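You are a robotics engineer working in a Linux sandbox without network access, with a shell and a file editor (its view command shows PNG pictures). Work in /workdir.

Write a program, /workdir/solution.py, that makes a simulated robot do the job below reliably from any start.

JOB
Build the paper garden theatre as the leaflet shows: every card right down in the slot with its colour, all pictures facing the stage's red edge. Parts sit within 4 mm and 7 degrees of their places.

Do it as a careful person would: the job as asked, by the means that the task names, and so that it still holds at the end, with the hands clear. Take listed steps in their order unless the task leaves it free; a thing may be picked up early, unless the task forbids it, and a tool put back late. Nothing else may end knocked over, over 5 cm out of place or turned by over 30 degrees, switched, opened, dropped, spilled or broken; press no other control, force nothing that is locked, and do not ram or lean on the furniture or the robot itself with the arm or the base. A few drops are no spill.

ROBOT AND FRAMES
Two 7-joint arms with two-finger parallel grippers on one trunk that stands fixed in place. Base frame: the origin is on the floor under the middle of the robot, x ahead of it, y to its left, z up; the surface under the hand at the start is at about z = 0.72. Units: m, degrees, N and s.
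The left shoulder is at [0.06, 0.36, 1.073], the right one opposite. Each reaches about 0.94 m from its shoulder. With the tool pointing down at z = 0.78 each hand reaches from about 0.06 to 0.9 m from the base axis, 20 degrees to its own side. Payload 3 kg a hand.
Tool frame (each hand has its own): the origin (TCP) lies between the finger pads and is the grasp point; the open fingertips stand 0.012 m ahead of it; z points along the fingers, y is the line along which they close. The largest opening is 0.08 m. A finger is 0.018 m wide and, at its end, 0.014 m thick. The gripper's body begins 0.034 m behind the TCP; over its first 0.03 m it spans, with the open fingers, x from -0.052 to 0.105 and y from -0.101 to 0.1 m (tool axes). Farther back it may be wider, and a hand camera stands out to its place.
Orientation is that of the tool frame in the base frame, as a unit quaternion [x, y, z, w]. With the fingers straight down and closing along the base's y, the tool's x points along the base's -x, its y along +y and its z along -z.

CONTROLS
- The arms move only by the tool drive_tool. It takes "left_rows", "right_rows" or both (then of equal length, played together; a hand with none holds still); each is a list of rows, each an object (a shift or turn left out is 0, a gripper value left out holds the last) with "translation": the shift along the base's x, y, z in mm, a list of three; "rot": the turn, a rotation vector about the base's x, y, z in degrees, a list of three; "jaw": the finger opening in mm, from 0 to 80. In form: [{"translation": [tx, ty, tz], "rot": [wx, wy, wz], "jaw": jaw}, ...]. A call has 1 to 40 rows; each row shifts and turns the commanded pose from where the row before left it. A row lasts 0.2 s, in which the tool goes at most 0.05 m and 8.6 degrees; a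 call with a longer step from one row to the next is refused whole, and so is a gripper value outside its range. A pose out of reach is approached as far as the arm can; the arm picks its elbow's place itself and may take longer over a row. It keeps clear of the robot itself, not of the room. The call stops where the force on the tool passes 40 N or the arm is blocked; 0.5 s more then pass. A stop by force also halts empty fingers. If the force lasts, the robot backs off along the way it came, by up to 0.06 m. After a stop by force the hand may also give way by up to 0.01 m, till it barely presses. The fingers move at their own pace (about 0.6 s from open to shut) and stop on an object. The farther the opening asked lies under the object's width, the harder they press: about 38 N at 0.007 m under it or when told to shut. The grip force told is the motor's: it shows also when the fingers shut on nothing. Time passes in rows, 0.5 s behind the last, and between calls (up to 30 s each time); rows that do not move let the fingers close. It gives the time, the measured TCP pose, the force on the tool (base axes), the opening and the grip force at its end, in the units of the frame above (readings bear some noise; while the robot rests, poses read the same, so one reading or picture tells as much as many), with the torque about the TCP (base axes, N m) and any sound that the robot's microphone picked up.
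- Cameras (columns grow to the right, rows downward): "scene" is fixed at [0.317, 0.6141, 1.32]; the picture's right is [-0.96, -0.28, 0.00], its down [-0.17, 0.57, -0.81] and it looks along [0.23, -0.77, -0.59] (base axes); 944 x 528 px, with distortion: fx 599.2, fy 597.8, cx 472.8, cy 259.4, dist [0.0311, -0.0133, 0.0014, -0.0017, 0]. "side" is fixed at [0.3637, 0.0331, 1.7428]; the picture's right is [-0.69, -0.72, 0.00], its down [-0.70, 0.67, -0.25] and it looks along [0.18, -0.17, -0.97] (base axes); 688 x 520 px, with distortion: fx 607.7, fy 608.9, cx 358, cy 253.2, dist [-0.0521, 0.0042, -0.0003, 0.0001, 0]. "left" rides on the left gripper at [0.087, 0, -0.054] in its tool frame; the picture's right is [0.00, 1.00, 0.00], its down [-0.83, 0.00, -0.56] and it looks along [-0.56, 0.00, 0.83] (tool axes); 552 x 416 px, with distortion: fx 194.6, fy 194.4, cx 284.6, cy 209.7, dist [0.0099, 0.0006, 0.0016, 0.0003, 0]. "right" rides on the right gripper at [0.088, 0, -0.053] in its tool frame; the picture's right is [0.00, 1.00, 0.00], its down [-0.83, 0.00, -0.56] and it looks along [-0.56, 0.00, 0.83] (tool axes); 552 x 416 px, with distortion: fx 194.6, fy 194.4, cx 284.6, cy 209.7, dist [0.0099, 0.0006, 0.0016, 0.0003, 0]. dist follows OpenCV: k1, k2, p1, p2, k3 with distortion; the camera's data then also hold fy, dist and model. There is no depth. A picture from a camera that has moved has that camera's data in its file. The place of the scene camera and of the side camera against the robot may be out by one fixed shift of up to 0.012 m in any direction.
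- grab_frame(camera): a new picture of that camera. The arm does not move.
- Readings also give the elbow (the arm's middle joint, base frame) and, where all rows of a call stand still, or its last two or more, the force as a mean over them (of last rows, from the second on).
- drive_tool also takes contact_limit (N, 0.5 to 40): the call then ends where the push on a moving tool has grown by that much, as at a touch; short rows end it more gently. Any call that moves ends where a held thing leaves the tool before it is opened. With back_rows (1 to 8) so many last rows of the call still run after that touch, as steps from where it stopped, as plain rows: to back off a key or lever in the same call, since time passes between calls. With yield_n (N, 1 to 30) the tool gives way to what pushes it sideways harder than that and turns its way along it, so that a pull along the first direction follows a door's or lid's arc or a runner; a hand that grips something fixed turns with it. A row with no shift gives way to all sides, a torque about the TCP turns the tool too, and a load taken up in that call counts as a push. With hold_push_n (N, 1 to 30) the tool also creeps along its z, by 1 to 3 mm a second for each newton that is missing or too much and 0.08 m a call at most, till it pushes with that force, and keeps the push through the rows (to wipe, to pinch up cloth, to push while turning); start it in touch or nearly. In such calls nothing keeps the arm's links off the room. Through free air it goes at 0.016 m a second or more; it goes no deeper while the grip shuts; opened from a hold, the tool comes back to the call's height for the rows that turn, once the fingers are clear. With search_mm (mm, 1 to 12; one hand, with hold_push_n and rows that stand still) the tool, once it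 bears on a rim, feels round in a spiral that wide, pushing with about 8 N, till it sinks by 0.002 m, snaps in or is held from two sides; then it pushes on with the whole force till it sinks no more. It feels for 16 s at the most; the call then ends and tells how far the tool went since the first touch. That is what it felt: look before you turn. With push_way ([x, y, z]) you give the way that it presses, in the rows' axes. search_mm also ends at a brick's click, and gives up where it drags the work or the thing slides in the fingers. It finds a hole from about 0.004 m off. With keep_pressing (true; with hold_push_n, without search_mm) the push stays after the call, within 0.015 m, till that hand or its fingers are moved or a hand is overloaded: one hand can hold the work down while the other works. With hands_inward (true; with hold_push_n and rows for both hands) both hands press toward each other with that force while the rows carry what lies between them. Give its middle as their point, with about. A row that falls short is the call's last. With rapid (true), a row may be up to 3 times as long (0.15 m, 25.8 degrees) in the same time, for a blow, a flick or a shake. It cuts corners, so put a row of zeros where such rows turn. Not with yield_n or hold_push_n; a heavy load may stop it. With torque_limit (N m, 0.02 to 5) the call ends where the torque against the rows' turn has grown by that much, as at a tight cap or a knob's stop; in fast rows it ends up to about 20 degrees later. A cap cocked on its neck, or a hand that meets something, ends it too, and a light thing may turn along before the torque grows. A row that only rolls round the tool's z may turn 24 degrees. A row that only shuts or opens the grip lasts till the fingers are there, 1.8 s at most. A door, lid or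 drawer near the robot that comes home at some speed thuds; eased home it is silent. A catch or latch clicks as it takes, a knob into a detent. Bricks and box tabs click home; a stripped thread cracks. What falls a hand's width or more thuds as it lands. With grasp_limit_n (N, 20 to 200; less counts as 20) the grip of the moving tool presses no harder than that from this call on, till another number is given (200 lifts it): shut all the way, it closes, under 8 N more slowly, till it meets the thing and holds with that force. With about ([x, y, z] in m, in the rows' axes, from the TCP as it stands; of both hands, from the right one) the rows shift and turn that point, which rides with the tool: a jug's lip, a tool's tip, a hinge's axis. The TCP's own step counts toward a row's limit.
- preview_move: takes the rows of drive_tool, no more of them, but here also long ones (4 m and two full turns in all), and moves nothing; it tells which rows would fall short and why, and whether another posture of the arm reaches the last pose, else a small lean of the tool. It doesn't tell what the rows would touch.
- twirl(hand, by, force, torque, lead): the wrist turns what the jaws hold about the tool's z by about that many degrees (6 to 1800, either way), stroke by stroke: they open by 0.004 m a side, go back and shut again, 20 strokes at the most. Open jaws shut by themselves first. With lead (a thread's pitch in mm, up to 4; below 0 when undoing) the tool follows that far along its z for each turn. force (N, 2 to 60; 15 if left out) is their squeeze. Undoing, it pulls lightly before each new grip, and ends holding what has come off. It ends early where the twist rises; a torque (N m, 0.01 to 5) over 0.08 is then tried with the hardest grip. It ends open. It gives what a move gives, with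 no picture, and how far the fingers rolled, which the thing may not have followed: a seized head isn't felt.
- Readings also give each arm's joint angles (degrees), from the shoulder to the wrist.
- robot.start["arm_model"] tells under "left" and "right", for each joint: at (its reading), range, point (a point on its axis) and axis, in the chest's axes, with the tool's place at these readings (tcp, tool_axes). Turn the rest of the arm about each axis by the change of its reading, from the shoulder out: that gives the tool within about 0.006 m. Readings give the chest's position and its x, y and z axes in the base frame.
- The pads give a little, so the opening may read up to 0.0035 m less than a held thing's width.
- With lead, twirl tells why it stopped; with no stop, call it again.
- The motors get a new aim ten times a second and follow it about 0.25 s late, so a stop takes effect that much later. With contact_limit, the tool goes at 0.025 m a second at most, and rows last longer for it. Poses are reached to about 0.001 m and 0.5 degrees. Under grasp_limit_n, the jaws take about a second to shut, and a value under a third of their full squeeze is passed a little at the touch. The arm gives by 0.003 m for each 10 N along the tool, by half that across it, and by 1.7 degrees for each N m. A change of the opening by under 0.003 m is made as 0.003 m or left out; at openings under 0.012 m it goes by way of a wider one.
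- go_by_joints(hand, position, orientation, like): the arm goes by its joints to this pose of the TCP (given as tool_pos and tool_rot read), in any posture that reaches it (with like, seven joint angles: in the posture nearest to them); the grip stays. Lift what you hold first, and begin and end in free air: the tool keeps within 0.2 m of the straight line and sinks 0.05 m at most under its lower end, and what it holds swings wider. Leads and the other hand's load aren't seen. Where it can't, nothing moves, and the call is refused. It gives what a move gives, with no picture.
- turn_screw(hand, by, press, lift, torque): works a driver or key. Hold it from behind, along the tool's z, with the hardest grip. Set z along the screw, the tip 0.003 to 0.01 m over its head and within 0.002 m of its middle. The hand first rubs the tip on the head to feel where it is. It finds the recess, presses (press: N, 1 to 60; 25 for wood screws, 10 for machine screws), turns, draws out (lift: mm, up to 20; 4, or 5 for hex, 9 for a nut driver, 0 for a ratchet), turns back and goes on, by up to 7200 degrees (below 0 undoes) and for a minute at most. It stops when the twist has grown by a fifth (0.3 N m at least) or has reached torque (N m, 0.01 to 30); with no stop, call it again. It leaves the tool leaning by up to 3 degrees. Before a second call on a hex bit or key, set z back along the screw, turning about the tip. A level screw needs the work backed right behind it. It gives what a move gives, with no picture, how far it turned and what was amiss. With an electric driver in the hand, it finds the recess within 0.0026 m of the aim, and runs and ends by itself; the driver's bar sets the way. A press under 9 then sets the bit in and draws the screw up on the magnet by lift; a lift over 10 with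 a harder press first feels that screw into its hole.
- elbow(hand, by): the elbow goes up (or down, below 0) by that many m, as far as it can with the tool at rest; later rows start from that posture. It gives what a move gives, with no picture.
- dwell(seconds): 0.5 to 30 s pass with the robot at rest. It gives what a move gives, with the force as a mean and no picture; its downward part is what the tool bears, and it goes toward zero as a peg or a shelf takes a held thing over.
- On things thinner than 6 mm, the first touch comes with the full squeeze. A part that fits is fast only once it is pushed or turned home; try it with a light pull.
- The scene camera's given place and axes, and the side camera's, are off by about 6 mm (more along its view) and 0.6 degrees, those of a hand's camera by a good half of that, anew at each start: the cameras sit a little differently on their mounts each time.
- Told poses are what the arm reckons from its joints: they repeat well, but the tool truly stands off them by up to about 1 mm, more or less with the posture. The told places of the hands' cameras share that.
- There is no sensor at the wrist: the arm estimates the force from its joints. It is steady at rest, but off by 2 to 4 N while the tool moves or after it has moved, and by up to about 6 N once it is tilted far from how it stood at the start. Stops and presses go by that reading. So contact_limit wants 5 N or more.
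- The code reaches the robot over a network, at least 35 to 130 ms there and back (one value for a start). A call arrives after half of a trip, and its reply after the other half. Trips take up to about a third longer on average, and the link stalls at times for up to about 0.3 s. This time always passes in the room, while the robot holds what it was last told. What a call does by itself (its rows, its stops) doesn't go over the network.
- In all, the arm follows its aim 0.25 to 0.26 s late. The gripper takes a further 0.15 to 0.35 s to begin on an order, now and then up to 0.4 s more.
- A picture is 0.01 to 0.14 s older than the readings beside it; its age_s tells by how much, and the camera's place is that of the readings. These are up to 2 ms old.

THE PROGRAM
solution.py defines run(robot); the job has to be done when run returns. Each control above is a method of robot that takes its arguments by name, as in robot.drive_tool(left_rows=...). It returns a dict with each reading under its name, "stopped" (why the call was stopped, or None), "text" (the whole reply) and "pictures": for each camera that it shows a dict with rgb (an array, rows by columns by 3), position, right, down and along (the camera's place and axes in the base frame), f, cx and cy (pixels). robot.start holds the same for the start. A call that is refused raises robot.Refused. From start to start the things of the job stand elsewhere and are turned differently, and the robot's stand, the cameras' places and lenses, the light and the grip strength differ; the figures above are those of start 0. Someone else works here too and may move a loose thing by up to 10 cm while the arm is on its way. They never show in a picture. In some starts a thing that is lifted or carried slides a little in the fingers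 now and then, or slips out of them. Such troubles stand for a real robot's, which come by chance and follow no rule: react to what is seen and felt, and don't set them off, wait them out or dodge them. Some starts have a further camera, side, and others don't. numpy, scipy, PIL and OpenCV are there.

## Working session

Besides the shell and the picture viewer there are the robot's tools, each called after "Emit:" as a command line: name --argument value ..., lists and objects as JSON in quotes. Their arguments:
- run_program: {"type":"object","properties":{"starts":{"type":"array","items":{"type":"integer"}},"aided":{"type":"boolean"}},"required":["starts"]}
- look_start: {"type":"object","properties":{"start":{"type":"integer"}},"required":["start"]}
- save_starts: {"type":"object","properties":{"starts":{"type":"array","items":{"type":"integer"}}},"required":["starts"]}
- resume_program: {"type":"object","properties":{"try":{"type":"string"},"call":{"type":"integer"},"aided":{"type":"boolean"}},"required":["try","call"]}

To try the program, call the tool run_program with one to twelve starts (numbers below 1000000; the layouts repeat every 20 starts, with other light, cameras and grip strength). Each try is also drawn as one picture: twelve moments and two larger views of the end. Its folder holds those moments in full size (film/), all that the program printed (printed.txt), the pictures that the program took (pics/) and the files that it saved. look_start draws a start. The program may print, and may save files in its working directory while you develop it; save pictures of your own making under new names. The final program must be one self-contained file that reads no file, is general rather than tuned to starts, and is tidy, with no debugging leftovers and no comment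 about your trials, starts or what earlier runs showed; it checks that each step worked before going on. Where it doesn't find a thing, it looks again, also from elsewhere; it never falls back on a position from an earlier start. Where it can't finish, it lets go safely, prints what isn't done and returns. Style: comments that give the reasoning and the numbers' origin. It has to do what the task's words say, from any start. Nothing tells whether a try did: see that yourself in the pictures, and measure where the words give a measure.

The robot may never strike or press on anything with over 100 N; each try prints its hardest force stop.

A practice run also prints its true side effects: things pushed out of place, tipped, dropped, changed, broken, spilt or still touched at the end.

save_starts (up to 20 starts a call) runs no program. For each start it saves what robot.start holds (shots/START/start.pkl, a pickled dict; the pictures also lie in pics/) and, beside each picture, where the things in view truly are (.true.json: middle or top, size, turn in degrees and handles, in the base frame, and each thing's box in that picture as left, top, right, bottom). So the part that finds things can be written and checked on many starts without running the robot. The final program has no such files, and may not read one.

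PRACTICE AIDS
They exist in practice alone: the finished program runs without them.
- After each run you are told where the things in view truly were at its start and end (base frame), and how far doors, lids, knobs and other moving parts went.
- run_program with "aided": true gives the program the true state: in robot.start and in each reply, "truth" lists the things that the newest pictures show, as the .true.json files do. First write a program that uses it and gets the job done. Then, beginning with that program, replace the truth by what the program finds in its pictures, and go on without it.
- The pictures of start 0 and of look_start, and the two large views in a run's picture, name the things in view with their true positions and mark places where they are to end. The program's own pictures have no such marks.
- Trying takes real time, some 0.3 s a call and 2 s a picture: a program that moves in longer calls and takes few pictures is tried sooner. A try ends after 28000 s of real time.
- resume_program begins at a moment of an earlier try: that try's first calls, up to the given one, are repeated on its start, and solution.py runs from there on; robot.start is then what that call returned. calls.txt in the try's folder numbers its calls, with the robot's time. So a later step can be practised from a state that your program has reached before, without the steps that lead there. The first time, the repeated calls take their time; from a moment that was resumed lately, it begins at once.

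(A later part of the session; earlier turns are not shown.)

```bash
        if room.is_home(part) and part.kind != "figure":
            # What rests on it comes off first.
            part = [other for other in [part] + room.of_kind("comb", "sign") if room.is_home(other)][-1]
        slots = [other.holder for other in room.of_kind(part.kind) if other.holder]
        slots.sort(key=lambda slot: distance_between(slot.pose, part.holder.pose))
        for slot in slots + [part.seat]:
            there = Thing("card", part.shape, shift(z=[0, LIFT, 2 * LIFT]) @ room.pose_of(slot))
            if gaps([there], route.needed + [other for other in room.parts if other.pose is not None]).min() > 6:
                return part, slot
        self.wedged.add(route.blockers[-1])
        raise Trouble(f"there is no place for the {part.name} out of the way")

    def update(self, part, views):
        """Measure a part again; if it isn't where it was, it counts as lost."""
        part.last, part.pose = part.pose, self.measure(part, views, part.pose)
        if part.pose is None:
            raise Trouble(f"the {part.name} is not where it was")

    def update_held(self, hand, views):
        """Measure a part in one hand from the other's views. Between the pads it can
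        only have slid and turned in their plane."""
        part = hand.part
        x, z, yaw = grid(*[np.arange(-24, 25, 3)] * 2, np.arange(-80, 81, 4)).T
        hopes = hand.tool @ shift(x, 0, z) @ turn(y=yaw) @ inverse(hand.grip)
        views = self.screen(views, part)
        hopes = np.r_[part.pose[None], shortlist(part.shape, [hopes], views, 4, 6, 6)]
        where = self.measure(part, views, climb(part.shape, hopes, views, 2.0, (3, 2, 1, 0))[0][0])
        if where is None:
            raise Trouble(f"the {part.name} doesn't show in the {hand.name} hand")
        part.pose, hand.grip = where, inverse(where) @ hand.tool

    def show(self, hand):
        """Hold a card up to the other hand, to see how it sits in the fingers."""
        self.park(hand.other)
        part, grip = hand.part, hand.grip
        y, z, yaw = grid([0, 70 * hand.side], [180, 220, 260], np.arange(-90, 91, 30)).T
        tools = pose(place(self.room.stage.pose, np.c_[0 * y - 125, y, z]), (turn(z=yaw) @ hand.tool)[:, :3, :3])
        facing = -hand.side * (tools @ inverse(grip))[:, 1, 2]
        costs = hand.strain(tools) + z / 300 + np.abs(yaw) / 120 - 2 * np.maximum(facing, -0.8 * facing)
        best, _ = cheapest(costs, lambda i: np.where(self.air(hand, tools[i]) < MARGIN, np.inf, 0))
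        if len(best):
            self.travel(hand, tools[best[0]])
        self.update_held(hand, self.look(hand.other, part, part.pose, hand.other.tool))
        # Across the pads the fingers know better than the other arm's camera.
        hand.grip = grip @ step(six_of(inverse(grip) @ hand.grip) * (1, 0, 1, 0, 1, 0))
        self.park(hand.other)

    def take(self, part, hold, views):
        """Grip a part where it rests, or where the other hand holds it, and get it clear."""
        hand, giver = hold.hand, hold.hand.other
        aim = lambda: part.pose @ tipped(hold.tip) @ hold.grip
        self.travel(hand, aim() @ shift(z=-STANDOFF))
        # One more view from right before the grip makes up for changes since the others.
        views = views + [hand.view()]
        if giver.part:
            self.update_held(giver, views)
        else:
            self.update(part, views)
        goal, by_edges = aim(), hold.width > CARD
        if angle_between(goal, hand.tool) > 10 or distance_between(goal @ shift(z=-STANDOFF), hand.tool) > 15:
            raise Trouble(f"the {part.name} is not quite where it was")
        hand.move(goal @ shift(z=-STANDOFF + 5), jaw=opening(hold.width, hold.tip, part.shape.high[1]), still=2)
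        idle = hand.force
        try:
            touched = hand.feel(goal @ shift(z=-6))
            if not touched and by_edges:
                # Down to what it lies on, then back by as much as the arm gave at the touch.
                if hand.feel(goal @ shift(z=3), limit=5.0, pace=1.0):
                    hand.move(hand.tool @ shift(z=-1.5), still=2)
            elif touched or hand.feel(goal):
                raise Trouble(f"the fingers met something on their way to the {part.name}")
            hand.shut(hold.width)
            if abs(hand.jaw - hold.width) > (6 if by_edges else 1.5):
                raise Trouble(f"the grip on the {part.name} is {hand.jaw:.1f} mm wide, not {hold.width:.1f}")
        except Trouble:
            self.let_go(hand, hold.width, goal @ shift(z=-STANDOFF))
            raise
        # The pads square the card up to them; what is left is its shift and turn between them.
        hand.grip = hold.grip @ step(six_of(inverse(goal) @ hand.tool) * (1, 0, 1, 0, 1, 0))
        hand.width = hold.width
        if giver.part:
            giver.part, hand.part = None, part
            self.let_go(giver, giver.width, giver.tool @ shift(z=-STANDOFF - 20))
            self.park(giver)
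        else:
            hand.part = part
            self.lift(hand, idle)

    def lift(self, hand, idle):
        """Draw a part up. If it jams in its holder, the loose board comes along."""
        start = hand.tool
        hand.move(shift(z=LIFT + 2) @ start, pace=3.0)
        # The joints' friction reads 2 to 4 N against the last move, so end going down, as
        # for the idle reading. One end of the board weighs 7 N.
        hand.move(shift(z=LIFT) @ start, still=2)
        if hand.force[2] > idle[2] - 5:
            return
        # Set the board down again. A touch on the way shows that the part was free after all.
        if self.sink(hand, start, (12, 0)) > 5:
            hand.move(shift(z=LIFT) @ start, pace=3.0)
            return
        name = hand.part.name
        self.let_go(hand, hand.width, start @ shift(z=-STANDOFF))
        raise Trouble(f"the {name} sticks")

    def let_go(self, hand, width, away):
        hand.part = None
        hand.drive([{"jaw": min(max(opening(width), hand.jaw + 8), 80)}, {}])
        hand.move(away, pace=12.0)
        if hand.jaw > opening(CARD) + 3:
            hand.set_jaw(opening(CARD))

    def sink(self, hand, aim, heights):
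        """Lower a part over its place, mending the sideways error at each height on the
        way. Tells how far above its place it ends."""
        for height in heights:
            if hand.feel(shift(z=height) @ aim):
                break
        return hand.tool[2, 3] - aim[2, 3]

    def rub_in(self, hand, aim, along, lowest):
        """Work a comb down onto wide cards that lean. Their tops may be 6 mm off, and the
        mouths of its notches catch 4.5 mm; once caught, they follow it back to the middle."""
        for side in (2.5, -2.5, 4, -4, 5.5, -5.5):
            # The arm gives 1.2 mm for 4 N, enough to drag a card along.
            height = hand.tool[2, 3] - aim[2, 3]
            hand.move(shift(z=height - 1.2) @ pose(side * along) @ aim, pace=1.5)
            if self.sink(hand, pose(side * along) @ aim, (4.0,)) < 5.5:
                return self.sink(hand, aim, (3.5, lowest))
        return hand.tool[2, 3] - aim[2, 3]

    def seat(self, hand, slot, tip, searching):
        """Set the held part into a slot and let go of it."""
        part, entry = hand.part, slot.entry
        aim = lambda: self.room.pose_of(slot) @ tipped(tip) @ hand.grip
        self.travel(hand, shift(z=entry + SAG + 14) @ aim())
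        self.register([hand.view()])
        # A tipped card would jam when it leans by more than the slot's play; it drops
        # the rest of the way. A tab is in after 4 mm, a notch only in its second half.
        lowest = max(1.0, entry - 1 / np.tan(np.radians(abs(tip) + 0.1)))
        inside = max(entry - 4 if entry <= TAB else 5.0, lowest + 1)
        axes = self.room.pose_of(slot)[:3, :3]
        # The slots take a card from 1 mm off across and 2 mm off along.
        offsets = [(0, 0), (0, 1.2), (0, -1.2), (2.5, 0), (-2.5, 0), (2.5, 1.2), (-2.5, -1.2)]
        for along, across in offsets if searching else offsets[:1]:
            goal = pose(axes @ (along, 0, across)) @ aim()
            height = self.sink(hand, goal, (entry + 9, entry + 5, entry + 2, entry - 3, lowest))
            if slot is part.seat and part.kind == "comb" and inside <= height < 14:
                height = self.rub_in(hand, goal, axes[:, 0], lowest)
            if height < inside:
                self.let_go(hand, CARD, shift(z=STANDOFF - 10) @ hand.tool)
                part.pose = self.room.pose_of(slot)
                return
            # If it has slid down in the fingers, it may stand at the slot's bottom after all.
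            hand.move(shift(z=height + entry + 5) @ goal, pace=6.0)
            if height > entry + 3:
                break
        raise Trouble(f"the {part.name} doesn't go into its slot")

    def pick(self, part, slot):
        """Look at a resting part and take it. Returns the route; there is none if the part
        is in the slot already, and nothing is taken if others have to be moved first."""
        if part.pose is None:
            self.hunt(part)
        hand, route = None, self.route(part, slot)
        # What a look shows may call for another grip, or for the other hand and its own look.
        for _ in range(2):
            first = route.holds[0]
            if first.hand is not hand and not route.blockers:
                hand = first.hand
                self.park(hand.other)
                views = self.look(hand, part, part.pose, part.pose @ first.grip)
                self.update(part, views)
                if self.room.sits_in(part, slot):
                    return None
                if distance_between(part.pose, part.last) > 2 or angle_between(part.pose, part.last) > 3:
                    route = self.route(part, slot)
        if not route.blockers:
            self.take(part, route.holds[0], views)
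        return route

    def bring(self, part, slot):
        """Bring a part into a slot and see that it sits there, or return a task that has
        to come first."""
        hand = self.holder_of(part)
        again = hand is not None
        if again and hand.width == CARD:
            self.show(hand)
        route = self.route(part, slot) if again else self.pick(part, slot)
        if route and route.blockers:
            return self.clearing(route)
        if route:
            for hold in route.holds[1:]:
                giver = hold.hand.other
                self.travel(giver, hold.meeting @ giver.grip)
                views = self.look(hold.hand, part, part.pose, part.pose @ hold.grip)
                self.update_held(giver, views)
                self.take(part, hold, views)
            hand = route.holds[-1].hand
            self.seat(hand, slot, route.tip, again)
            self.update(part, self.look(hand, part, part.pose, hand.tool))
            if not self.room.sits_in(part, slot):
                off, _, turned = self.room.misplacement(part, slot)
                raise Trouble(f"the {part.name} is {off:.1f} mm and {turned:.1f} degrees off")
        # The combs will set a leaning card upright, and others keep their distance anyway.
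        part.pose = self.room.pose_of(slot)
        return None

    def recover(self):
        """After a setback: open empty fingers, and see where the board is."""
        for hand in self.hands:
            if not hand.part and hand.jaw < opening(CARD) - 3:
                hand.move(shift(z=LIFT) @ hand.tool, pace=12.0)
                hand.set_jaw(opening(CARD))
        if not any(hand.part for hand in self.hands) or self.room.stage.pose is not None:
            free = [hand for hand in self.hands if not hand.part]
            self.check_stage(min(free, key=lambda hand: distance_between(hand.tool, self.room.stage.pose)))

    def build(self):
        """Work through the parts that aren't home, until all are or one has had its tries."""
        setbacks = dict.fromkeys(self.room.parts, 0)
        while True:
            self.tasks = self.tasks or [(part, part.seat) for part in self.room.parts if not self.room.is_home(part)][:1]
            if not self.tasks or setbacks[self.tasks[-1][0]] >= TRIES:
                return
            part, slot = self.tasks[-1]
            try:
                first = self.bring(part, slot)
                setbacks[part] += bool(first) / 2
                self.tasks = self.tasks + [first] if first else self.tasks[:-1]
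            except Trouble as trouble:
                print(f"{trouble}; looking again")
                setbacks[part] += 3 if isinstance(trouble, NoWay) else 1
                if isinstance(trouble, NoWay) and len(self.tasks) > 1 and part.pose is not None \
                        and not self.holder_of(part):
                    self.wedged.add(self.tasks.pop()[0])
                with contextlib.suppress(Trouble):
                    self.recover()

    def set_down(self, hand):
        """Put a part that can't be seated back where it was taken, or gently onto the
        board's free front."""
        part = hand.part
        tools = [part.last @ hand.grip]
        for y, tool in itertools.product((0, -50, 50), (self.room.pose_of(part.seat) @ hand.grip, hand.tool)):
            spot = place(self.room.stage.pose, (-150, y, -STAGE_HEIGHT))
            card = place(tool @ inverse(hand.grip), part.shape.skin)
            tools.append(pose(spot - np.r_[card[:, :2].mean(0), card[:, 2].min()]) @ tool)
        for tool in tools:
            above = shift(z=LIFT + SAG) @ tool
            if np.isfinite(hand.strain(above)) and self.air(hand, above[None])[0] > 3:
                self.travel(hand, above)
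                self.sink(hand, tool, (15, 8, -2))
                self.let_go(hand, hand.width, hand.tool @ shift(z=-STANDOFF))
                return

    def finish(self):
        """Leave both hands empty and clear of the work."""
        for hand in sorted(self.hands, key=lambda hand: hand.part is not None):
            try:
                if hand.part:
                    self.set_down(hand)
                self.park(hand)
            except Trouble as trouble:
                print(trouble)


def run(robot):
    builder = Builder(robot)
    try:
        builder.survey()
        builder.build()
    except Trouble as trouble:
        print(trouble)
    builder.finish()
    left = [part.name for part in builder.room.parts if not builder.room.is_home(part)]
    print("Not done: " + ", ".join(left) if left else "The theatre is built.")
E
python3 - <<'E'
exec(open('dev/ed.py').read())
ed('g_crew.py','''    def obstacles(self, hand):
        things = self.room.kit(hand.part) + self.room.furniture + hand.other.solids()
''','''    def holder_of(self, part):
        return next((hand for hand in self.hands if hand.part is part), None)

    def obstacles(self, hand):
        if self.room.stage.pose is None:
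            return hand.other.solids()
        things = self.room.kit(hand.part) + self.room.furniture + hand.other.solids()
''')
ed('i_job.py','''    def holder_of(self, part):
        return next((hand for hand in self.hands if hand.part is part), None)

''','','''        if not any(hand.part for hand in self.hands) or self.room.stage.pose is not None:
            free = [hand for hand in self.hands if not hand.part]
            self.check_stage(min(free, key=lambda hand: distance_between(hand.tool, self.room.stage.pose)))
''','''        free = [hand for hand in self.hands if not hand.part]
        self.check_stage(min(free, key=lambda hand: distance_between(hand.tool, self.room.stage.pose)))
''')
ed('dev/t11.py','''    S=true_stage(s); B.room.stage.pose=None; B.room.set_stage(S)
''','''    S=true_stage(s); B.room.__init__(); B.room.parts=parts
    for p in parts: p.pose=None
    B.room.set_stage(S)
''','r=B.route(p)','r=B.route(p,p.seat)','B.room.seat_of(p)','B.room.pose_of(p.seat)',"+' '\n","+('B%d'%len(r.blockers) if r.blockers else '')+' '\n")
ed('dev/h.py','''    views=[]
    for q,w in''','''    for p in B.room.parts: p.holder=Slot(inverse(D['stage'])@home(p.name,D['stage']),HOLDER)
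    views=[]
    for q,w in''')
E
export OMP_NUM_THREADS=1; (python3 dev/t11.py 3 14 9 & python3 dev/t11.py 1 2 8; wait) | sed 's/ [a-z]\{3,4\} \?:r(-\?[0-9]*,[0-9]*,-\?0[+-]) / /g'
```

```text
3 (150, -50) 16 tree:r(0,49,0+) lupi:r(0,58,0+) dais:r(0,55,0+) toad:r(0,40,0+) gate:r(0,37,0+) back:l(-61,97,45-)>r(31,106,-30+) yell:r(46,109,-10+) pink:r(0,109,0+) righ:r(-19,31,20-) left:l(-19,31,20-) 
1 (150, 100) 20 bird:r(0,43,0+)T6 tree:r(3,55,-20+)T3 lupi:r(0,49,0+)T3 dais:r(3,55,0+) toad:r(0,40,0+) gate:r(0,37,0+) back:l(-46,103,30-) gree:r(46,109,-10+) yell:l(-23,109,0-) purp:l(0,109,0-) pink:l(0,109,0-) righ:l(-45,28,0-) left:l(13,25,10-) 
2 (100, -100) 6 tree:r(0,49,0+) lupi:r(0,58,0+) dais:r(0,55,0+) toad:r(0,40,0+) gate:r(0,37,0+) gree:r(0,109,0+) purp:r(0,109,0+) righ:r(13,25,10-) sign:r(0,28,0+) 
14 (-50, 100) 10 tree:r(0,49,0+) lupi:r(0,58,0+)t-3 dais:r(-3,55,20+) toad:r(0,40,0+) gate:r(0,37,0+) back:l(0,88,0-) gree:l(0,109,0-) yell:l(0,109,0-) purp:l(0,109,0-) pink:l(0,109,0-) righ:l(-13,25,-10-) left:l(-13,25,-10-) 
9 (50, -100) 6 tree:r(0,49,0+) lupi:r(0,58,0+) dais:r(0,55,0+) toad:r(0,40,0+) gate:r(0,37,0+) gree:r(0,109,0+) purp:r(0,109,0+) righ:r(13,25,10-) left:r(13,25,10-) 
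8 (-50, -50) 11 tree:r(0,49,0+) lupi:r(0,58,0+) tuli:r(-3,55,0+)t-3 wate:r(0,34,0+) rose:l(0,52,0-) back:r(0,88,0+) yell:r(0,109,0+) pink:r(0,109,0+) righ:r(13,25,10-) left:l(-13,25,-10-) 
```

```bash
cd /workdir; ls; wc -l src/* dev/*; cat dev/mk.sh; cat dev/wrap.py
```

```text
__pycache__
dev
pics
runs
shots
solution.py
src
start0
v
      86 src/a_geom.py
     304 src/b_kit.py
     291 src/c_vision.py
     151 src/d_room.py
      76 src/e_grips.py
     170 src/f_hand.py
     343 src/g_crew.py
     165 src/h_route.py
     308 src/i_job.py
       2 dev/M0.pkl
    1655 dev/M7.pkl
      22 dev/M7b.pkl
      22 dev/M7c.pkl
      28 dev/base.py
      45 dev/cal0.py
       2 dev/cases.pkl
      31 dev/common.py
      27 dev/dig.py
      32 dev/drop.py
      30 dev/e1.py
      51 dev/e2.py
      41 dev/e3.py
      79 dev/e4.py
      38 dev/e5.py
      20 dev/e6.py
       6 dev/ed.py
   15784 dev/flat.pkl
      51 dev/h.py
      41 dev/hunt.py
      32 dev/kin.py
      39 dev/lib.py
       9 dev/m1.py
      17 dev/m2.py
      54 dev/m3.py
      21 dev/m4.py
      11 dev/m5.py
       5 dev/m6.py
       3 dev/mk.sh
     809 dev/q.pkl
       1 dev/salt.py
      10 dev/t1.py
       9 dev/t10.py
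      16 dev/t11.py
      24 dev/t12.py
      14 dev/t13.py
      19 dev/t14.py
       5 dev/t15.py
      15 dev/t16.py
      26 dev/t17.py
      10 dev/t18.py
       9 dev/t19.py
      11 dev/t2.py
      25 dev/t3.py
      25 dev/t4.py
      21 dev/t5.py
      24 dev/t6.py
       5 dev/t7.py
      13 dev/t8.py
       5 dev/t9.py
      96 dev/v0.py
      91 dev/wrap.py
   21375 total
#!/bin/bash
# mk.sh [extra dev files]: builds solution.py
cd /workdir; cat src/[0a-z]_*.py "$@" > solution.py; python3 -m py_compile solution.py; wc -l solution.py


# ===== development wrapper =====
import pickle, time, traceback
np.set_printoptions(precision=1, suppress=True, linewidth=220)
LOG = open('log.txt', 'w'); T0 = time.time(); G = {'n': 0, 'truth': [], 'clock': 0, 'calls': 0, 'pics': 0}
def P(*a): print(f"[{G['calls']} {G['clock']:.0f}s {time.time()-T0:.0f}r]", *a, file=LOG, flush=True)
_print = print
def print(*a, **k):
    if k: return _print(*a, **k)
    P('PRINT', *a); _print(*a)
class Spy:
    def __init__(s, r): s.r = r; s.start = r.start; s.Refused = r.Refused
    def __getattr__(s, n):
        def call(**k):
            if n == 'drive_tool': inject(s, k)
            r = getattr(s.r, n)(**k); G['calls'] += 1; G['clock'] = r.get('clock', G['clock'])
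            if r.get('truth'): G['truth'] = r['truth']
            if r.get('stopped') or r.get('sound'):
                h = 'left' if 'left_rows' in k else 'right'
                P('STOP', h, (r['stopped'] or '')[:95], r.get('sound'), np.array(r[h+'_tool_pos'])*1000, r[h+'_wrist_force'], r[h+'_grip_width'])
            G['last'] = r; G.setdefault('joints', {}).update({h: r[h+'_joint angles'] for h in ('left', 'right') if h+'_joint angles' in r})
            return r
        return call
def inject(spy, k): pass
def truth_of(part, near):
    key = part.name.split()[-1].replace('sign', 'pedi')
    T = [t for t in G['truth'] if key in t['name']]
    if not T: return ''
    t = min(T, key=lambda t: norm(1000*np.array(t['centre'])-near))
    return f"err {near-1000*np.array(t['centre'])} true yaw {t['yaw']} tilt {t['tilt']} z {t['foot_top_z']}"
def around(cls, name, after):
    f = getattr(cls, name)
    def g(self, *a, **k):
        out = f(self, *a, **k); after(self, out, *a, **k); return out
    setattr(cls, name, g)
def dump(self, tag, views, **more):
    G['n'] += 1
    pickle.dump(dict(views=[v.dev for v in views], poses=[v.pose for v in views], stage=self.room.stage.pose,
        parts={p.name: p.pose for p in self.room.parts}, holders=[(np.r_[f.shape.low, f.shape.high], f.pose) for f in self.room.fittings[1:]], truth=G['truth'], **more), open(f"m{G['n']:03d}_{tag}.pkl", 'wb'))
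    return G['n']
def a_view(self, v):
    p = dict(G['last']['pictures'][self.name]); G['pics'] += 1
    cv2.imwrite(f"p{G['pics']:03d}.png", p.pop('rgb')[..., ::-1])
    v.dev = dict(n=G['pics'], cam=p, hand=self.name, tool=self.tool, jaw=self.jaw, white=self.white, other=(self.other.tool, self.other.jaw))
around(Hand, 'view', a_view)
def a_measure(self, out, part, views, guess):
    w = guess if out is None else out
    e, c, vis = rate(part.shape, w[None], views); n = dump(self, 'measure', views, part=part.name, guess=guess, out=out)
    P('  measure', n, part.name, 'NONE' if out is None else six_of(inverse(guess) @ out), f'e{e[0]:.2f} c{c[0]:.2f} v{vis[0]:.2f}', [round(float(merit(part.shape, w[None], [v])[0]), 2) for v in views], truth_of(part, place(w, part.shape.middle)))
around(Crew, 'measure', a_measure)
def a_register(self, out, views):
    s = self.room.stage; n = dump(self, 'register', views)
    P('  register', n, out, np.round(six_of(s.pose), 2).tolist(), f'e{rate(s.shape, s.pose[None], views)[0][0]:.2f}')
around(Crew, 'register', a_register)
around(Crew, 'find_stage', lambda self, out: P('stage', six_of(self.room.stage.pose)))
around(Crew, 'calibrate', lambda self, out, hand, views: P('calib', dump(self, 'calib', views), hand.name, len(views), np.round(six_of(inverse(views[0].told_mount) @ hand.mount), 2).tolist(), np.round(six_of(self.room.stage.pose), 2).tolist(), np.round(hand.white, 2).tolist()))
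around(Crew, 'find_standing', lambda self, out, group, views: P('standing', dump(self, 'standing', views), len(views), [(p.name[:5], None if p.pose is None else (inverse(self.room.stage.pose) @ p.pose)[:2, 3].round().tolist()) for p in group]))
around(Builder, 'route', lambda self, r, part: P('route', part.name, ' > '.join(f"{h.hand.name}({h.grip[0,3]:.0f},{h.grip[1,3]:.0f}) z{h.grip[:3,2]} w{h.width:.0f} t{h.tip:.0f}" for h in r.holds), f'T{r.tip:.0f}'))
around(Builder, 'take', lambda self, out, part, hold, views: P('  took', part.name, f'jaw {hold.hand.jaw:.1f}', six_of(inverse(hold.grip) @ hold.hand.grip), G['last'][hold.hand.name+'_joint angles'], truth_of(part, place(part.pose, part.shape.middle))))
_lift = Builder.lift
def a_lift(self, hand):
    f = hand.force
    try: _lift(self, hand)
    finally: P('  lift', f, hand.force)
Builder.lift = a_lift
around(Builder, 'sink', lambda self, out, hand, aim, heights: P('  sink', f'{out:.1f}', (hand.tool-aim)[:2, 3], G['last'][hand.name+'_wrist_force'], truth_of(hand.part, place(hand.part.pose, hand.part.shape.middle))))
around(Builder, 'install', lambda self, out, part: P('HOME', part.name))
_order = Hand.order
def a_order(self, control, **k):
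    before = self.elbow
    out = _order(self, control, **k)
    if 'by' in k: P('  elbow', self.name, before, self.elbow, G['last'][self.name+'_joint angles'])
    return out
Hand.order = a_order
_travel = Crew.travel
def a_travel(self, hand, goal):
    start = hand.tool
    try: _travel(self, hand, goal)
    except Trouble as t:
        if 'slipped' not in str(t):
            P('  TRAVEL', t, six_of(start), six_of(goal), six_of(hand.tool), G['joints'].get(hand.name), hand.force, (G['last'].get('text') or '')[:300].replace('\n', ' '))
            dump(self, 'travel', [], hand=hand.name, start=start, goal=goal, tools=[h.tool for h in self.hands], jaws=[h.jaw for h in self.hands], held=hand.part and hand.part.name, grip=hand.grip, lasts={p.name: p.last for p in self.room.parts})
        raise
Crew.travel = a_travel
_run = run
def run(robot):
    try: _run(Spy(robot))
    except Exception:
        P(traceback.format_exc()); _print(traceback.format_exc()[-600:])
    import resource; P('END', resource.getrusage(0).ru_maxrss // 1024, 'MB', round(time.process_time()), 'cpu')
```

```bash
cd /workdir; cat src/0_head.py src/a_*.py src/b_*.py
```

```text
import contextlib
import copy
import itertools
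from collections import namedtuple

import cv2
import numpy as np
from scipy.optimize import least_squares, linear_sum_assignment
from scipy.spatial.transform import Rotation

# ---------------------------------------------------------------------------
# Poses
# ---------------------------------------------------------------------------


def pose(position=(0, 0, 0), axes=None):
    """A 4 x 4 pose, or a stack of them from stacks of positions and axes."""
    axes = np.eye(3) if axes is None else np.asarray(axes)
    out = np.zeros(np.broadcast_shapes(np.shape(position)[:-1], axes.shape[:-2]) + (4, 4))
    out[..., :3, :3], out[..., :3, 3], out[..., 3, 3] = axes, position, 1
    return out


def shift(x=0.0, y=0.0, z=0.0):
    return pose(np.stack(np.broadcast_arrays(x, y, z), -1))


def turn(x=0.0, y=0.0, z=0.0):
    """A turn by a rotation vector in degrees."""
    vectors = np.stack(np.broadcast_arrays(x, y, z), -1)
    axes = Rotation.from_rotvec(vectors.reshape(-1, 3), degrees=True).as_matrix()
    return pose(axes=axes.reshape(vectors.shape + (3,)))


def inverse(a):
    axes = np.swapaxes(a[..., :3, :3], -1, -2)
    return pose(-(axes @ a[..., :3, 3:])[..., 0], axes)


def place(a, points):
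    """A point or a list of points as a pose, or each of a stack of poses, places them."""
    origin = a[..., :3, 3] if np.ndim(points) == 1 else a[..., None, :3, 3]
    return np.asarray(points, float) @ np.swapaxes(a[..., :3, :3], -1, -2) + origin


def step(six):
    """Three shifts and three turns as a pose."""
    six = np.moveaxis(six, -1, 0)
    return shift(*six[:3]) @ turn(*six[3:])


def six_of(a):
    turned = Rotation.from_matrix(a[..., :3, :3]).as_rotvec(degrees=True)
    return np.concatenate([a[..., :3, 3], turned], -1)


def norm(v):
    return np.linalg.norm(v, axis=-1)


def dot(a, b):
    return (a * b).sum(-1)


def unit(v):
    return v / np.maximum(norm(v), 1e-9)[..., None]


def arccos(c):
    return np.degrees(np.arccos(np.clip(c, -1, 1)))


def wrapped(degrees):
    return (degrees + 180) % 360 - 180


def angle_between(a, b):
    return arccos(((a[..., :3, :3] * b[..., :3, :3]).sum((-1, -2)) - 1) / 2)


def distance_between(a, b):
    return norm(a[..., :3, 3] - b[..., :3, 3])


def grid(*ranges):
    return np.stack(np.meshgrid(*ranges, indexing="ij"), -1).reshape(-1, len(ranges))


# ---------------------------------------------------------------------------
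# The kit. Sizes and colours are the printed kit's own, measured on its cards.
# A card's frame: x to the right as its picture is seen, y up from its foot,
# z out of the picture. The stage's frame: origin on its top in the middle of
# the third long slot, x away from the red edge, z up.
# ---------------------------------------------------------------------------

CARD = 3.0            # thickness of every card
TAB = 13.0            # the tab that goes into a slot
STAGE_HEIGHT = 17.0   # the stage's top over the board
BOARD = 6.0           # the board's top over the table
RASTER = 4            # cells per mm of a drawn shape

CREAM, WOOD, LAWN = (235, 226, 204), (177, 146, 109), (175, 190, 144)
LEAF, BARK = (88, 140, 78), (116, 80, 58)


def oval(x, y, a, b=None, angle=0.0, start=0.0, end=360.0):
    t = np.radians(np.linspace(start, end, 33))
    points = np.c_[a * np.cos(t), (b or a) * np.sin(t), 0 * t]
    return place(turn(z=angle), points)[:, :2] + (x, y)


def box(x0, x1, y0, y1):
    return np.array([(x0, y0), (x1, y0), (x1, y1), (x0, y1)], float)


def mirrored(half):
    half = np.array(half, float)
    return np.vstack([half, half[::-1] * (-1, 1)])


def petals(y, count, first, ring, a, b):
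    angles = first + np.arange(count) * 360 / count
    return [oval(ring * np.cos(np.radians(t)), y + ring * np.sin(np.radians(t)), a, b, t)
            for t in angles]


def notch(x, y, depth, mouth):
    """A 3.6 mm cut with a chamfered mouth; depth above 0 cuts upward."""
    way, lip = np.sign(depth), mouth / 2 - 1.8
    return mirrored([(mouth / 2, -way), (mouth / 2, 0), (1.8, way * lip), (1.8, depth)]) + (x, y)


def along_edge(ring, spacing):
    """Evenly spaced points on a closed line, and its direction at each."""
    ring = np.vstack([ring, ring[:1]])
    run = np.r_[0, np.cumsum(np.linalg.norm(np.diff(ring, axis=0), axis=1))]
    count = max(int(run[-1] / spacing), 4)
    at = (np.arange(count) + 0.5) * run[-1] / count
    sides = np.minimum(np.searchsorted(run, at), len(ring) - 1)
    points = np.c_[np.interp(at, run, ring[:, 0]), np.interp(at, run, ring[:, 1])]
    return points, unit(ring[sides] - ring[sides - 1])


def at_level(points, z=0.0):
    return np.c_[points, np.full(len(points), z)]


def chroma(rgb):
    """Colour without brightness: red against green, yellow against blue."""
    r, g, b = np.moveaxis(np.log(np.asarray(rgb, np.float32) + 12), -1, 0)
    return np.stack([r - g, (r + g) / 2 - b], -1)


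class Shape:
    """A flat shape of some thickness, with a picture on its +z face."""

    def __init__(self, plain, cuts=(), paint=(), border=0.0, lines=(), colour=CREAM,
                 back=CREAM, faces=(-CARD / 2, CARD / 2)):
        self.faces, self.back = faces, chroma(back)
        self.corner = np.vstack(list(plain) + [s for _, art in paint for s in art]).min(0) - 12
        size = self.cell(np.vstack(list(plain) + [s for _, art in paint for s in art]).max(0) + 12)
        solid = np.zeros(size[::-1].astype(int), np.uint8)
        picture = np.full(solid.shape + (3,), colour, np.uint8)
        for ink, art in paint:
            self.fill(picture, art, ink)
            self.fill(solid, art, 1)
        # A small card is cut out round its figure, leaving a border, above the tab.
        self.lines = list(lines) + (self.rings_of(solid) if border else [])
        solid = np.uint8(cv2.distanceTransform(1 - solid, cv2.DIST_L2, 5) < border * RASTER)
        solid[:int(self.cell((0, TAB))[1] + 0.5)] = 0
        self.fill(solid, plain, 1)
        cv2.drawContours(solid, cv2.findContours(solid, cv2.RETR_EXTERNAL, 1)[0], -1, 1, -1)
        self.fill(solid, cuts, 0)
        self.rings = self.rings_of(solid)
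        self.distance = (cv2.distanceTransform(1 - solid, cv2.DIST_L2, 5)
                         - cv2.distanceTransform(solid, cv2.DIST_L2, 5)) / RASTER
        self.low, self.high = np.vstack(self.rings).min(0), np.vstack(self.rings).max(0)
        self.middle = np.r_[(self.low + self.high) / 2, np.mean(faces)]
        self.span = np.linalg.norm(self.high - self.low)
        self.radius = np.hypot(self.span, faces[1] - faces[0]) / 2
        self.edges = {"coarse": self.edge_points(self.span / 16),
                      "fine": self.edge_points(min(self.span / 45, 3.0))}
        spots = self.inner_points(np.sqrt(solid.sum() / 45) / RASTER, 1.0)
        cells = self.cell(spots).astype(int)
        self.spots, self.colours = spots, chroma(picture[cells[:, 1], cells[:, 0]])
        # Points on the rims, for clearances.
        rim = np.vstack([along_edge(ring, 4.0)[0] for ring in self.rings])
        levels = np.linspace(*faces, 2 + int((faces[1] - faces[0]) / 10))
        self.skin = np.vstack([at_level(rim, z) for z in levels])
        self.wires = ([at_level(ring, z) for ring in self.rings for z in faces]
                      + [at_level(line, faces[1]) for line in lines])

    def cell(self, points):
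        return (np.asarray(points) - self.corner) * RASTER

    def fill(self, image, polygons, value):
        for polygon in polygons:
            cv2.fillPoly(image, [np.round(16 * (self.cell(polygon) - 0.5)).astype(np.int32)],
                         value, shift=4)

    def rings_of(self, image):
        return [(cv2.approxPolyDP(ring, 1.0, True)[:, 0] + 0.5) / RASTER + self.corner
                for ring in cv2.findContours(image, cv2.RETR_LIST, 1)[0] if len(ring) > 10 * RASTER]

    def outside(self, points):
        """Distance of points from the outline, in its plane; below 0 inside."""
        cells = self.cell(points[..., :2])
        near = np.clip(cells, 0, np.array(self.distance.shape[::-1]) - 1)
        return (self.distance[near[..., 1].astype(int), near[..., 0].astype(int)]
                + np.linalg.norm(cells - near, axis=-1) / RASTER)

    def gap(self, points):
        """Distance of points from the solid."""
        return np.maximum(self.outside(points), np.maximum(self.faces[0] - points[..., 2],
                                                           points[..., 2] - self.faces[1]))

    def inner_points(self, spacing, margin):
        points = grid(*(np.arange(a + spacing / 2, b, spacing) for a, b in zip(self.low, self.high)))
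        return points[self.outside(points) < -margin]

    def edge_points(self, spacing):
        """Points and directions of the cut edge and of printed lines, which of them are
        printed, and the way that a card's cut wall faces there."""
        walks = [along_edge(ring, spacing) for ring in self.rings + self.lines]
        points, ways = (np.vstack(a) for a in zip(*walks))
        printed = np.concatenate([np.full(len(w[0]), i >= len(self.rings)) for i, w in enumerate(walks)])
        walls = np.c_[ways[:, 1], -ways[:, 0]]
        walls *= np.sign(self.outside(points + walls) - self.outside(points - walls))[:, None]
        # The foot of a thick plate is blurred by its shadow.
        return points, ways, printed, walls * ~printed[:, None] * (np.ptp(self.faces) <= CARD)


def figure(*paint):
    foot = mirrored([(6.8, 0), (8, 2), (8, TAB), (10, TAB), (10, TAB + 3)])
    return Shape([foot], paint=paint, border=1.5)


def flower(*head):
    stalk = [box(-1.9, 1.9, 12, 40), oval(-6.1, 24.6, 9.3, 4, -56), oval(6.1, 26.2, 9.9, 4, 56)]
    return figure((LEAF, stalk), *head)


def wide_card(colour, window=None, paint=()):
    outline = mirrored([(58.5, 0), (60, 2.5), (60, TAB), (72, TAB), (72, 113)])
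    cuts = [notch(x, 113, -8, 7) for x in (-56, 56)]
    if window:
        half, top = window
        cuts.append(np.vstack([[(-half, 20), (half, 20)], oval(0, 62, half, top - 62, end=180)]))
    return Shape([outline], cuts, paint, colour=colour)


def comb():
    cuts = [notch(x, 0, 11, 12) for x in range(-60, 61, 30)] + [notch(x, 32, -8, 7) for x in (-69, 69)]
    return Shape([box(-76, 76, 0, 32)], cuts, colour=(125, 62, 62), back=(125, 62, 62))


class Block:
    """A plain box that is only kept clear of and not looked for."""

    def __init__(self, x0, x1, y0, y1, z0, z1):
        self.low, self.high, self.faces = np.array([x0, y0]), np.array([x1, y1]), (z0, z1)
        first, last = np.array([x0, y0, z0]), np.array([x1, y1, z1])
        self.middle, self.half = (first + last) / 2, (last - first) / 2
        self.radius = norm(self.half)
        self.skin = np.vstack([grid(*(np.linspace(a, b, min(2 + int((b - a) / 8), 20) if i == edge else 2)
                                      for i, (a, b) in enumerate(zip(first, last))))
                               for edge in range(3)])
        self.wires = [at_level(box(x0, x1, y0, y1), z) for z in (z0, (z0 + z1) / 2, z1)] + [
            at_level(box(x0, x1, z0, z1), y)[:, [0, 2, 1]] for y in (y0, y1)]

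    def outside(self, points):
        return (np.abs(points[..., :2] - self.middle[:2]) - self.half[:2]).max(-1)

    def gap(self, points):
        beyond = np.abs(points - self.middle) - self.half
        return norm(np.maximum(beyond, 0)) + np.minimum(beyond.max(-1), 0)


# A card that stands on the stage's top with its picture toward the red edge.
UPRIGHT = pose(axes=[[0, 0, -1], [-1, 0, 0], [0, 1, 0]])


class Thing:
    """A shape and where it is."""

    def __init__(self, name, shape, where=None):
        self.name, self.shape, self.pose = name, shape, where


# A place for a part in the stage's frame, and how far the part sinks into it.
Slot = namedtuple("Slot", "pose entry")


class Part(Thing):
    """A card of the kit. Its pose is None while it isn't known."""

    def __init__(self, name, kind, shape, seat):
        super().__init__(name, shape)
        self.kind, self.seat = kind, seat
        self.holder = None   # the slot that it came from
        self.last = None     # where it was known to be before


def kit_parts():
    """The parts in the leaflet's order; each slot is the one with the part's colour."""
    cards = [
        ("bird", 45, -17, figure(
            (BARK, [box(-3.9, 3.9, TAB, 32)]),
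            ((66, 108, 175), [oval(0, 39, 9.9, 7.9, 15), oval(6.9, 48, 5.3),
                              [(-15, 49), (-15, 41.7), (-9.4, 37), (-8.7, 42.4)]]),
            ((228, 158, 60), [[(10.6, 50), (14.7, 48.4), (10.6, 46.5)]]))),
        ("tree", 45, 16, figure(
            ((176, 98, 62), [mirrored([(6, TAB), (7.9, 24)])]),
            (BARK, [box(-1.8, 1.8, 24, 38)]),
            ((58, 112, 58), [oval(0, 49.1, 12.8)]))),
        ("butterfly", 15, -26, flower(
            ((214, 116, 42), [oval(s * 8.4, 52.8, 8, 5.7, s * 45) for s in (-1, 1)]
             + [oval(s * 6.2, 42, 5.2, 4.2, -s * 45) for s in (-1, 1)]),
            ((62, 46, 38), [oval(0, 47.3, 1.7, 8.8)]))),
        ("lupin", 15, 27, flower(
            ((128, 88, 160), [mirrored([(8, 32), (10.2, 36), (4.6, 60.5), (3, 62)])]))),
        ("tulip", -15, -36, flower(
            ((218, 176, 50), [oval(s * 5.1, 49.4, 5.5, 10.8, -s * 12) for s in (-1, 0, 1)]))),
        ("daisy", -15, 36, flower(
            ((240, 238, 232), petals(48.2, 10, 0, 7.5, 5.5, 2.9)),
            ((218, 170, 45), [oval(0, 48.2, 3.9)]))),
        ("watering can", -78, -50, figure(
            ((62, 150, 150), [box(-9, 7, TAB, 40), oval(-9, 28.2, 6.1, 6.7), oval(13, 37.2, 2.2),
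                              [(7, 19.5), (15, 36.3), (11, 38), (7, 28)]]))),
        ("toadstool", -78, 45, figure(
            ((218, 200, 156), [box(-6, 6, TAB, 32)]),
            ((175, 68, 60), [oval(0, 31.2, 15, end=180)]))),
        ("rose", -45, -41, flower(
            ((212, 126, 148), petals(47.2, 5, 90, 6.7, 5.8, 5.8) + [oval(0, 47.2, 5)]))),
        ("gate", -45, 0, figure(
            ((140, 94, 58), [mirrored([(3.3, TAB), (3.3, 40), (0, 44.6)]) + (x, 0)
                             for x in (-11.4, -3.8, 3.8, 11.4)]))),
        ("backdrop", 60, 0, wide_card((165, 198, 222), paint=[
            ((140, 180, 105), [box(-72, 72, 0, 54)])])),
        ("green arch", 30, 0, wide_card((140, 185, 120), (37, 87))),
        ("yellow arch", 0, 0, wide_card((232, 208, 110), (44, 91))),
        ("purple arch", -30, 0, wide_card((180, 152, 205), (52, 94))),
        ("pink arch", -60, 0, wide_card((235, 160, 175), (59, 98))),
    ]
    parts = [Part(name, "figure" if shape.span < 100 else "wide", shape, Slot(shift(x, y, -TAB) @ UPRIGHT, TAB))
             for name, x, y, shape in cards]
    # The wide cards stand 100 mm over the stage. A comb's 11 mm notches go into
    # their 8 mm ones, and the sign's 8 mm notches into the combs' 8 mm ones.
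    for name, y in (("right comb", -56), ("left comb", 56)):
        parts.append(Part(name, "comb", comb(), Slot(shift(0, y, 80.5) @ turn(z=90) @ UPRIGHT, 19.5)))
    sign = Shape([box(-69, 69, 0, 22), oval(0, 22, 50, 18, end=180)],
                 [notch(x, 0, 8, 7) for x in (-56, 56)],
                 [((215, 110, 125), [oval(x, 13, 7) for x in (-39, 39)] + [oval(0, 29, 5)])],
                 lines=[oval(x, 13, 7) for x in (-39, 39)])
    return parts + [Part("sign", "sign", sign, Slot(shift(-69, 0, 96.5) @ UPRIGHT, 16.0))]


def stage_shape(parts):
    """The stage with its coloured dots, which lie symmetric and so measure best."""
    dots, slots = [], []
    for part in parts:
        x, y = part.seat.pose[:2, 3]
        if part.kind == "figure":
            dots.append(oval(x - 8, y, 4.2))
            slots.append(box(x - 2, x + 2, y - 9, y + 9))
        elif part.kind == "wide":
            dots += [oval(x, -71, 5.3), oval(x, 71, 5.3)]
            slots.append(box(x - 2, x + 2, -61, 61))
    shape = Shape([box(-95, 75, -80, 80)], lines=dots, colour=LAWN, faces=(-STAGE_HEIGHT, 0))
    shape.wires += map(at_level, slots)
    return shape


# The gripper, in its tool frame, from the robot's description; a finger thickens
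# from 14 mm at its pad toward its root. Profiles are drawn in the tool's y and z.
PROFILE = pose(axes=[[0, 0, 1], [1, 0, 0], [0, 1, 0]])
SIDES = turn(z=[0, 180])
FINGERTIP = 12.0
FINGER = Shape([[(0, FINGERTIP), (14, FINGERTIP), (14, -4), (24, -20), (29, -34), (0, -34)]],
               faces=(-9.5, 9.5))
PALM = Block(-101, 101, -100, -34, -33, 33)
BRACKETS = Block(-32, 32, -95, -34, -52, 105)
WRIST = Block(-60, 60, -270, -100, -60, 60)
PAD = np.array([(x, 0, z) for x in (-7, -3.5, 0, 3.5, 7) for z in (-3, 0, 3, 6, 9)], float)


def gripper(tool, jaw):
    """The solids of a gripper; its camera sits inside the last one."""
    fingers = [Thing("finger", FINGER, tool @ side @ shift(y=jaw / 2) @ PROFILE) for side in SIDES]
    return fingers + [Thing("hand", shape, tool @ PROFILE) for shape in (PALM, WRIST, BRACKETS)]cat: src/0_head.py: No such file or directory
```

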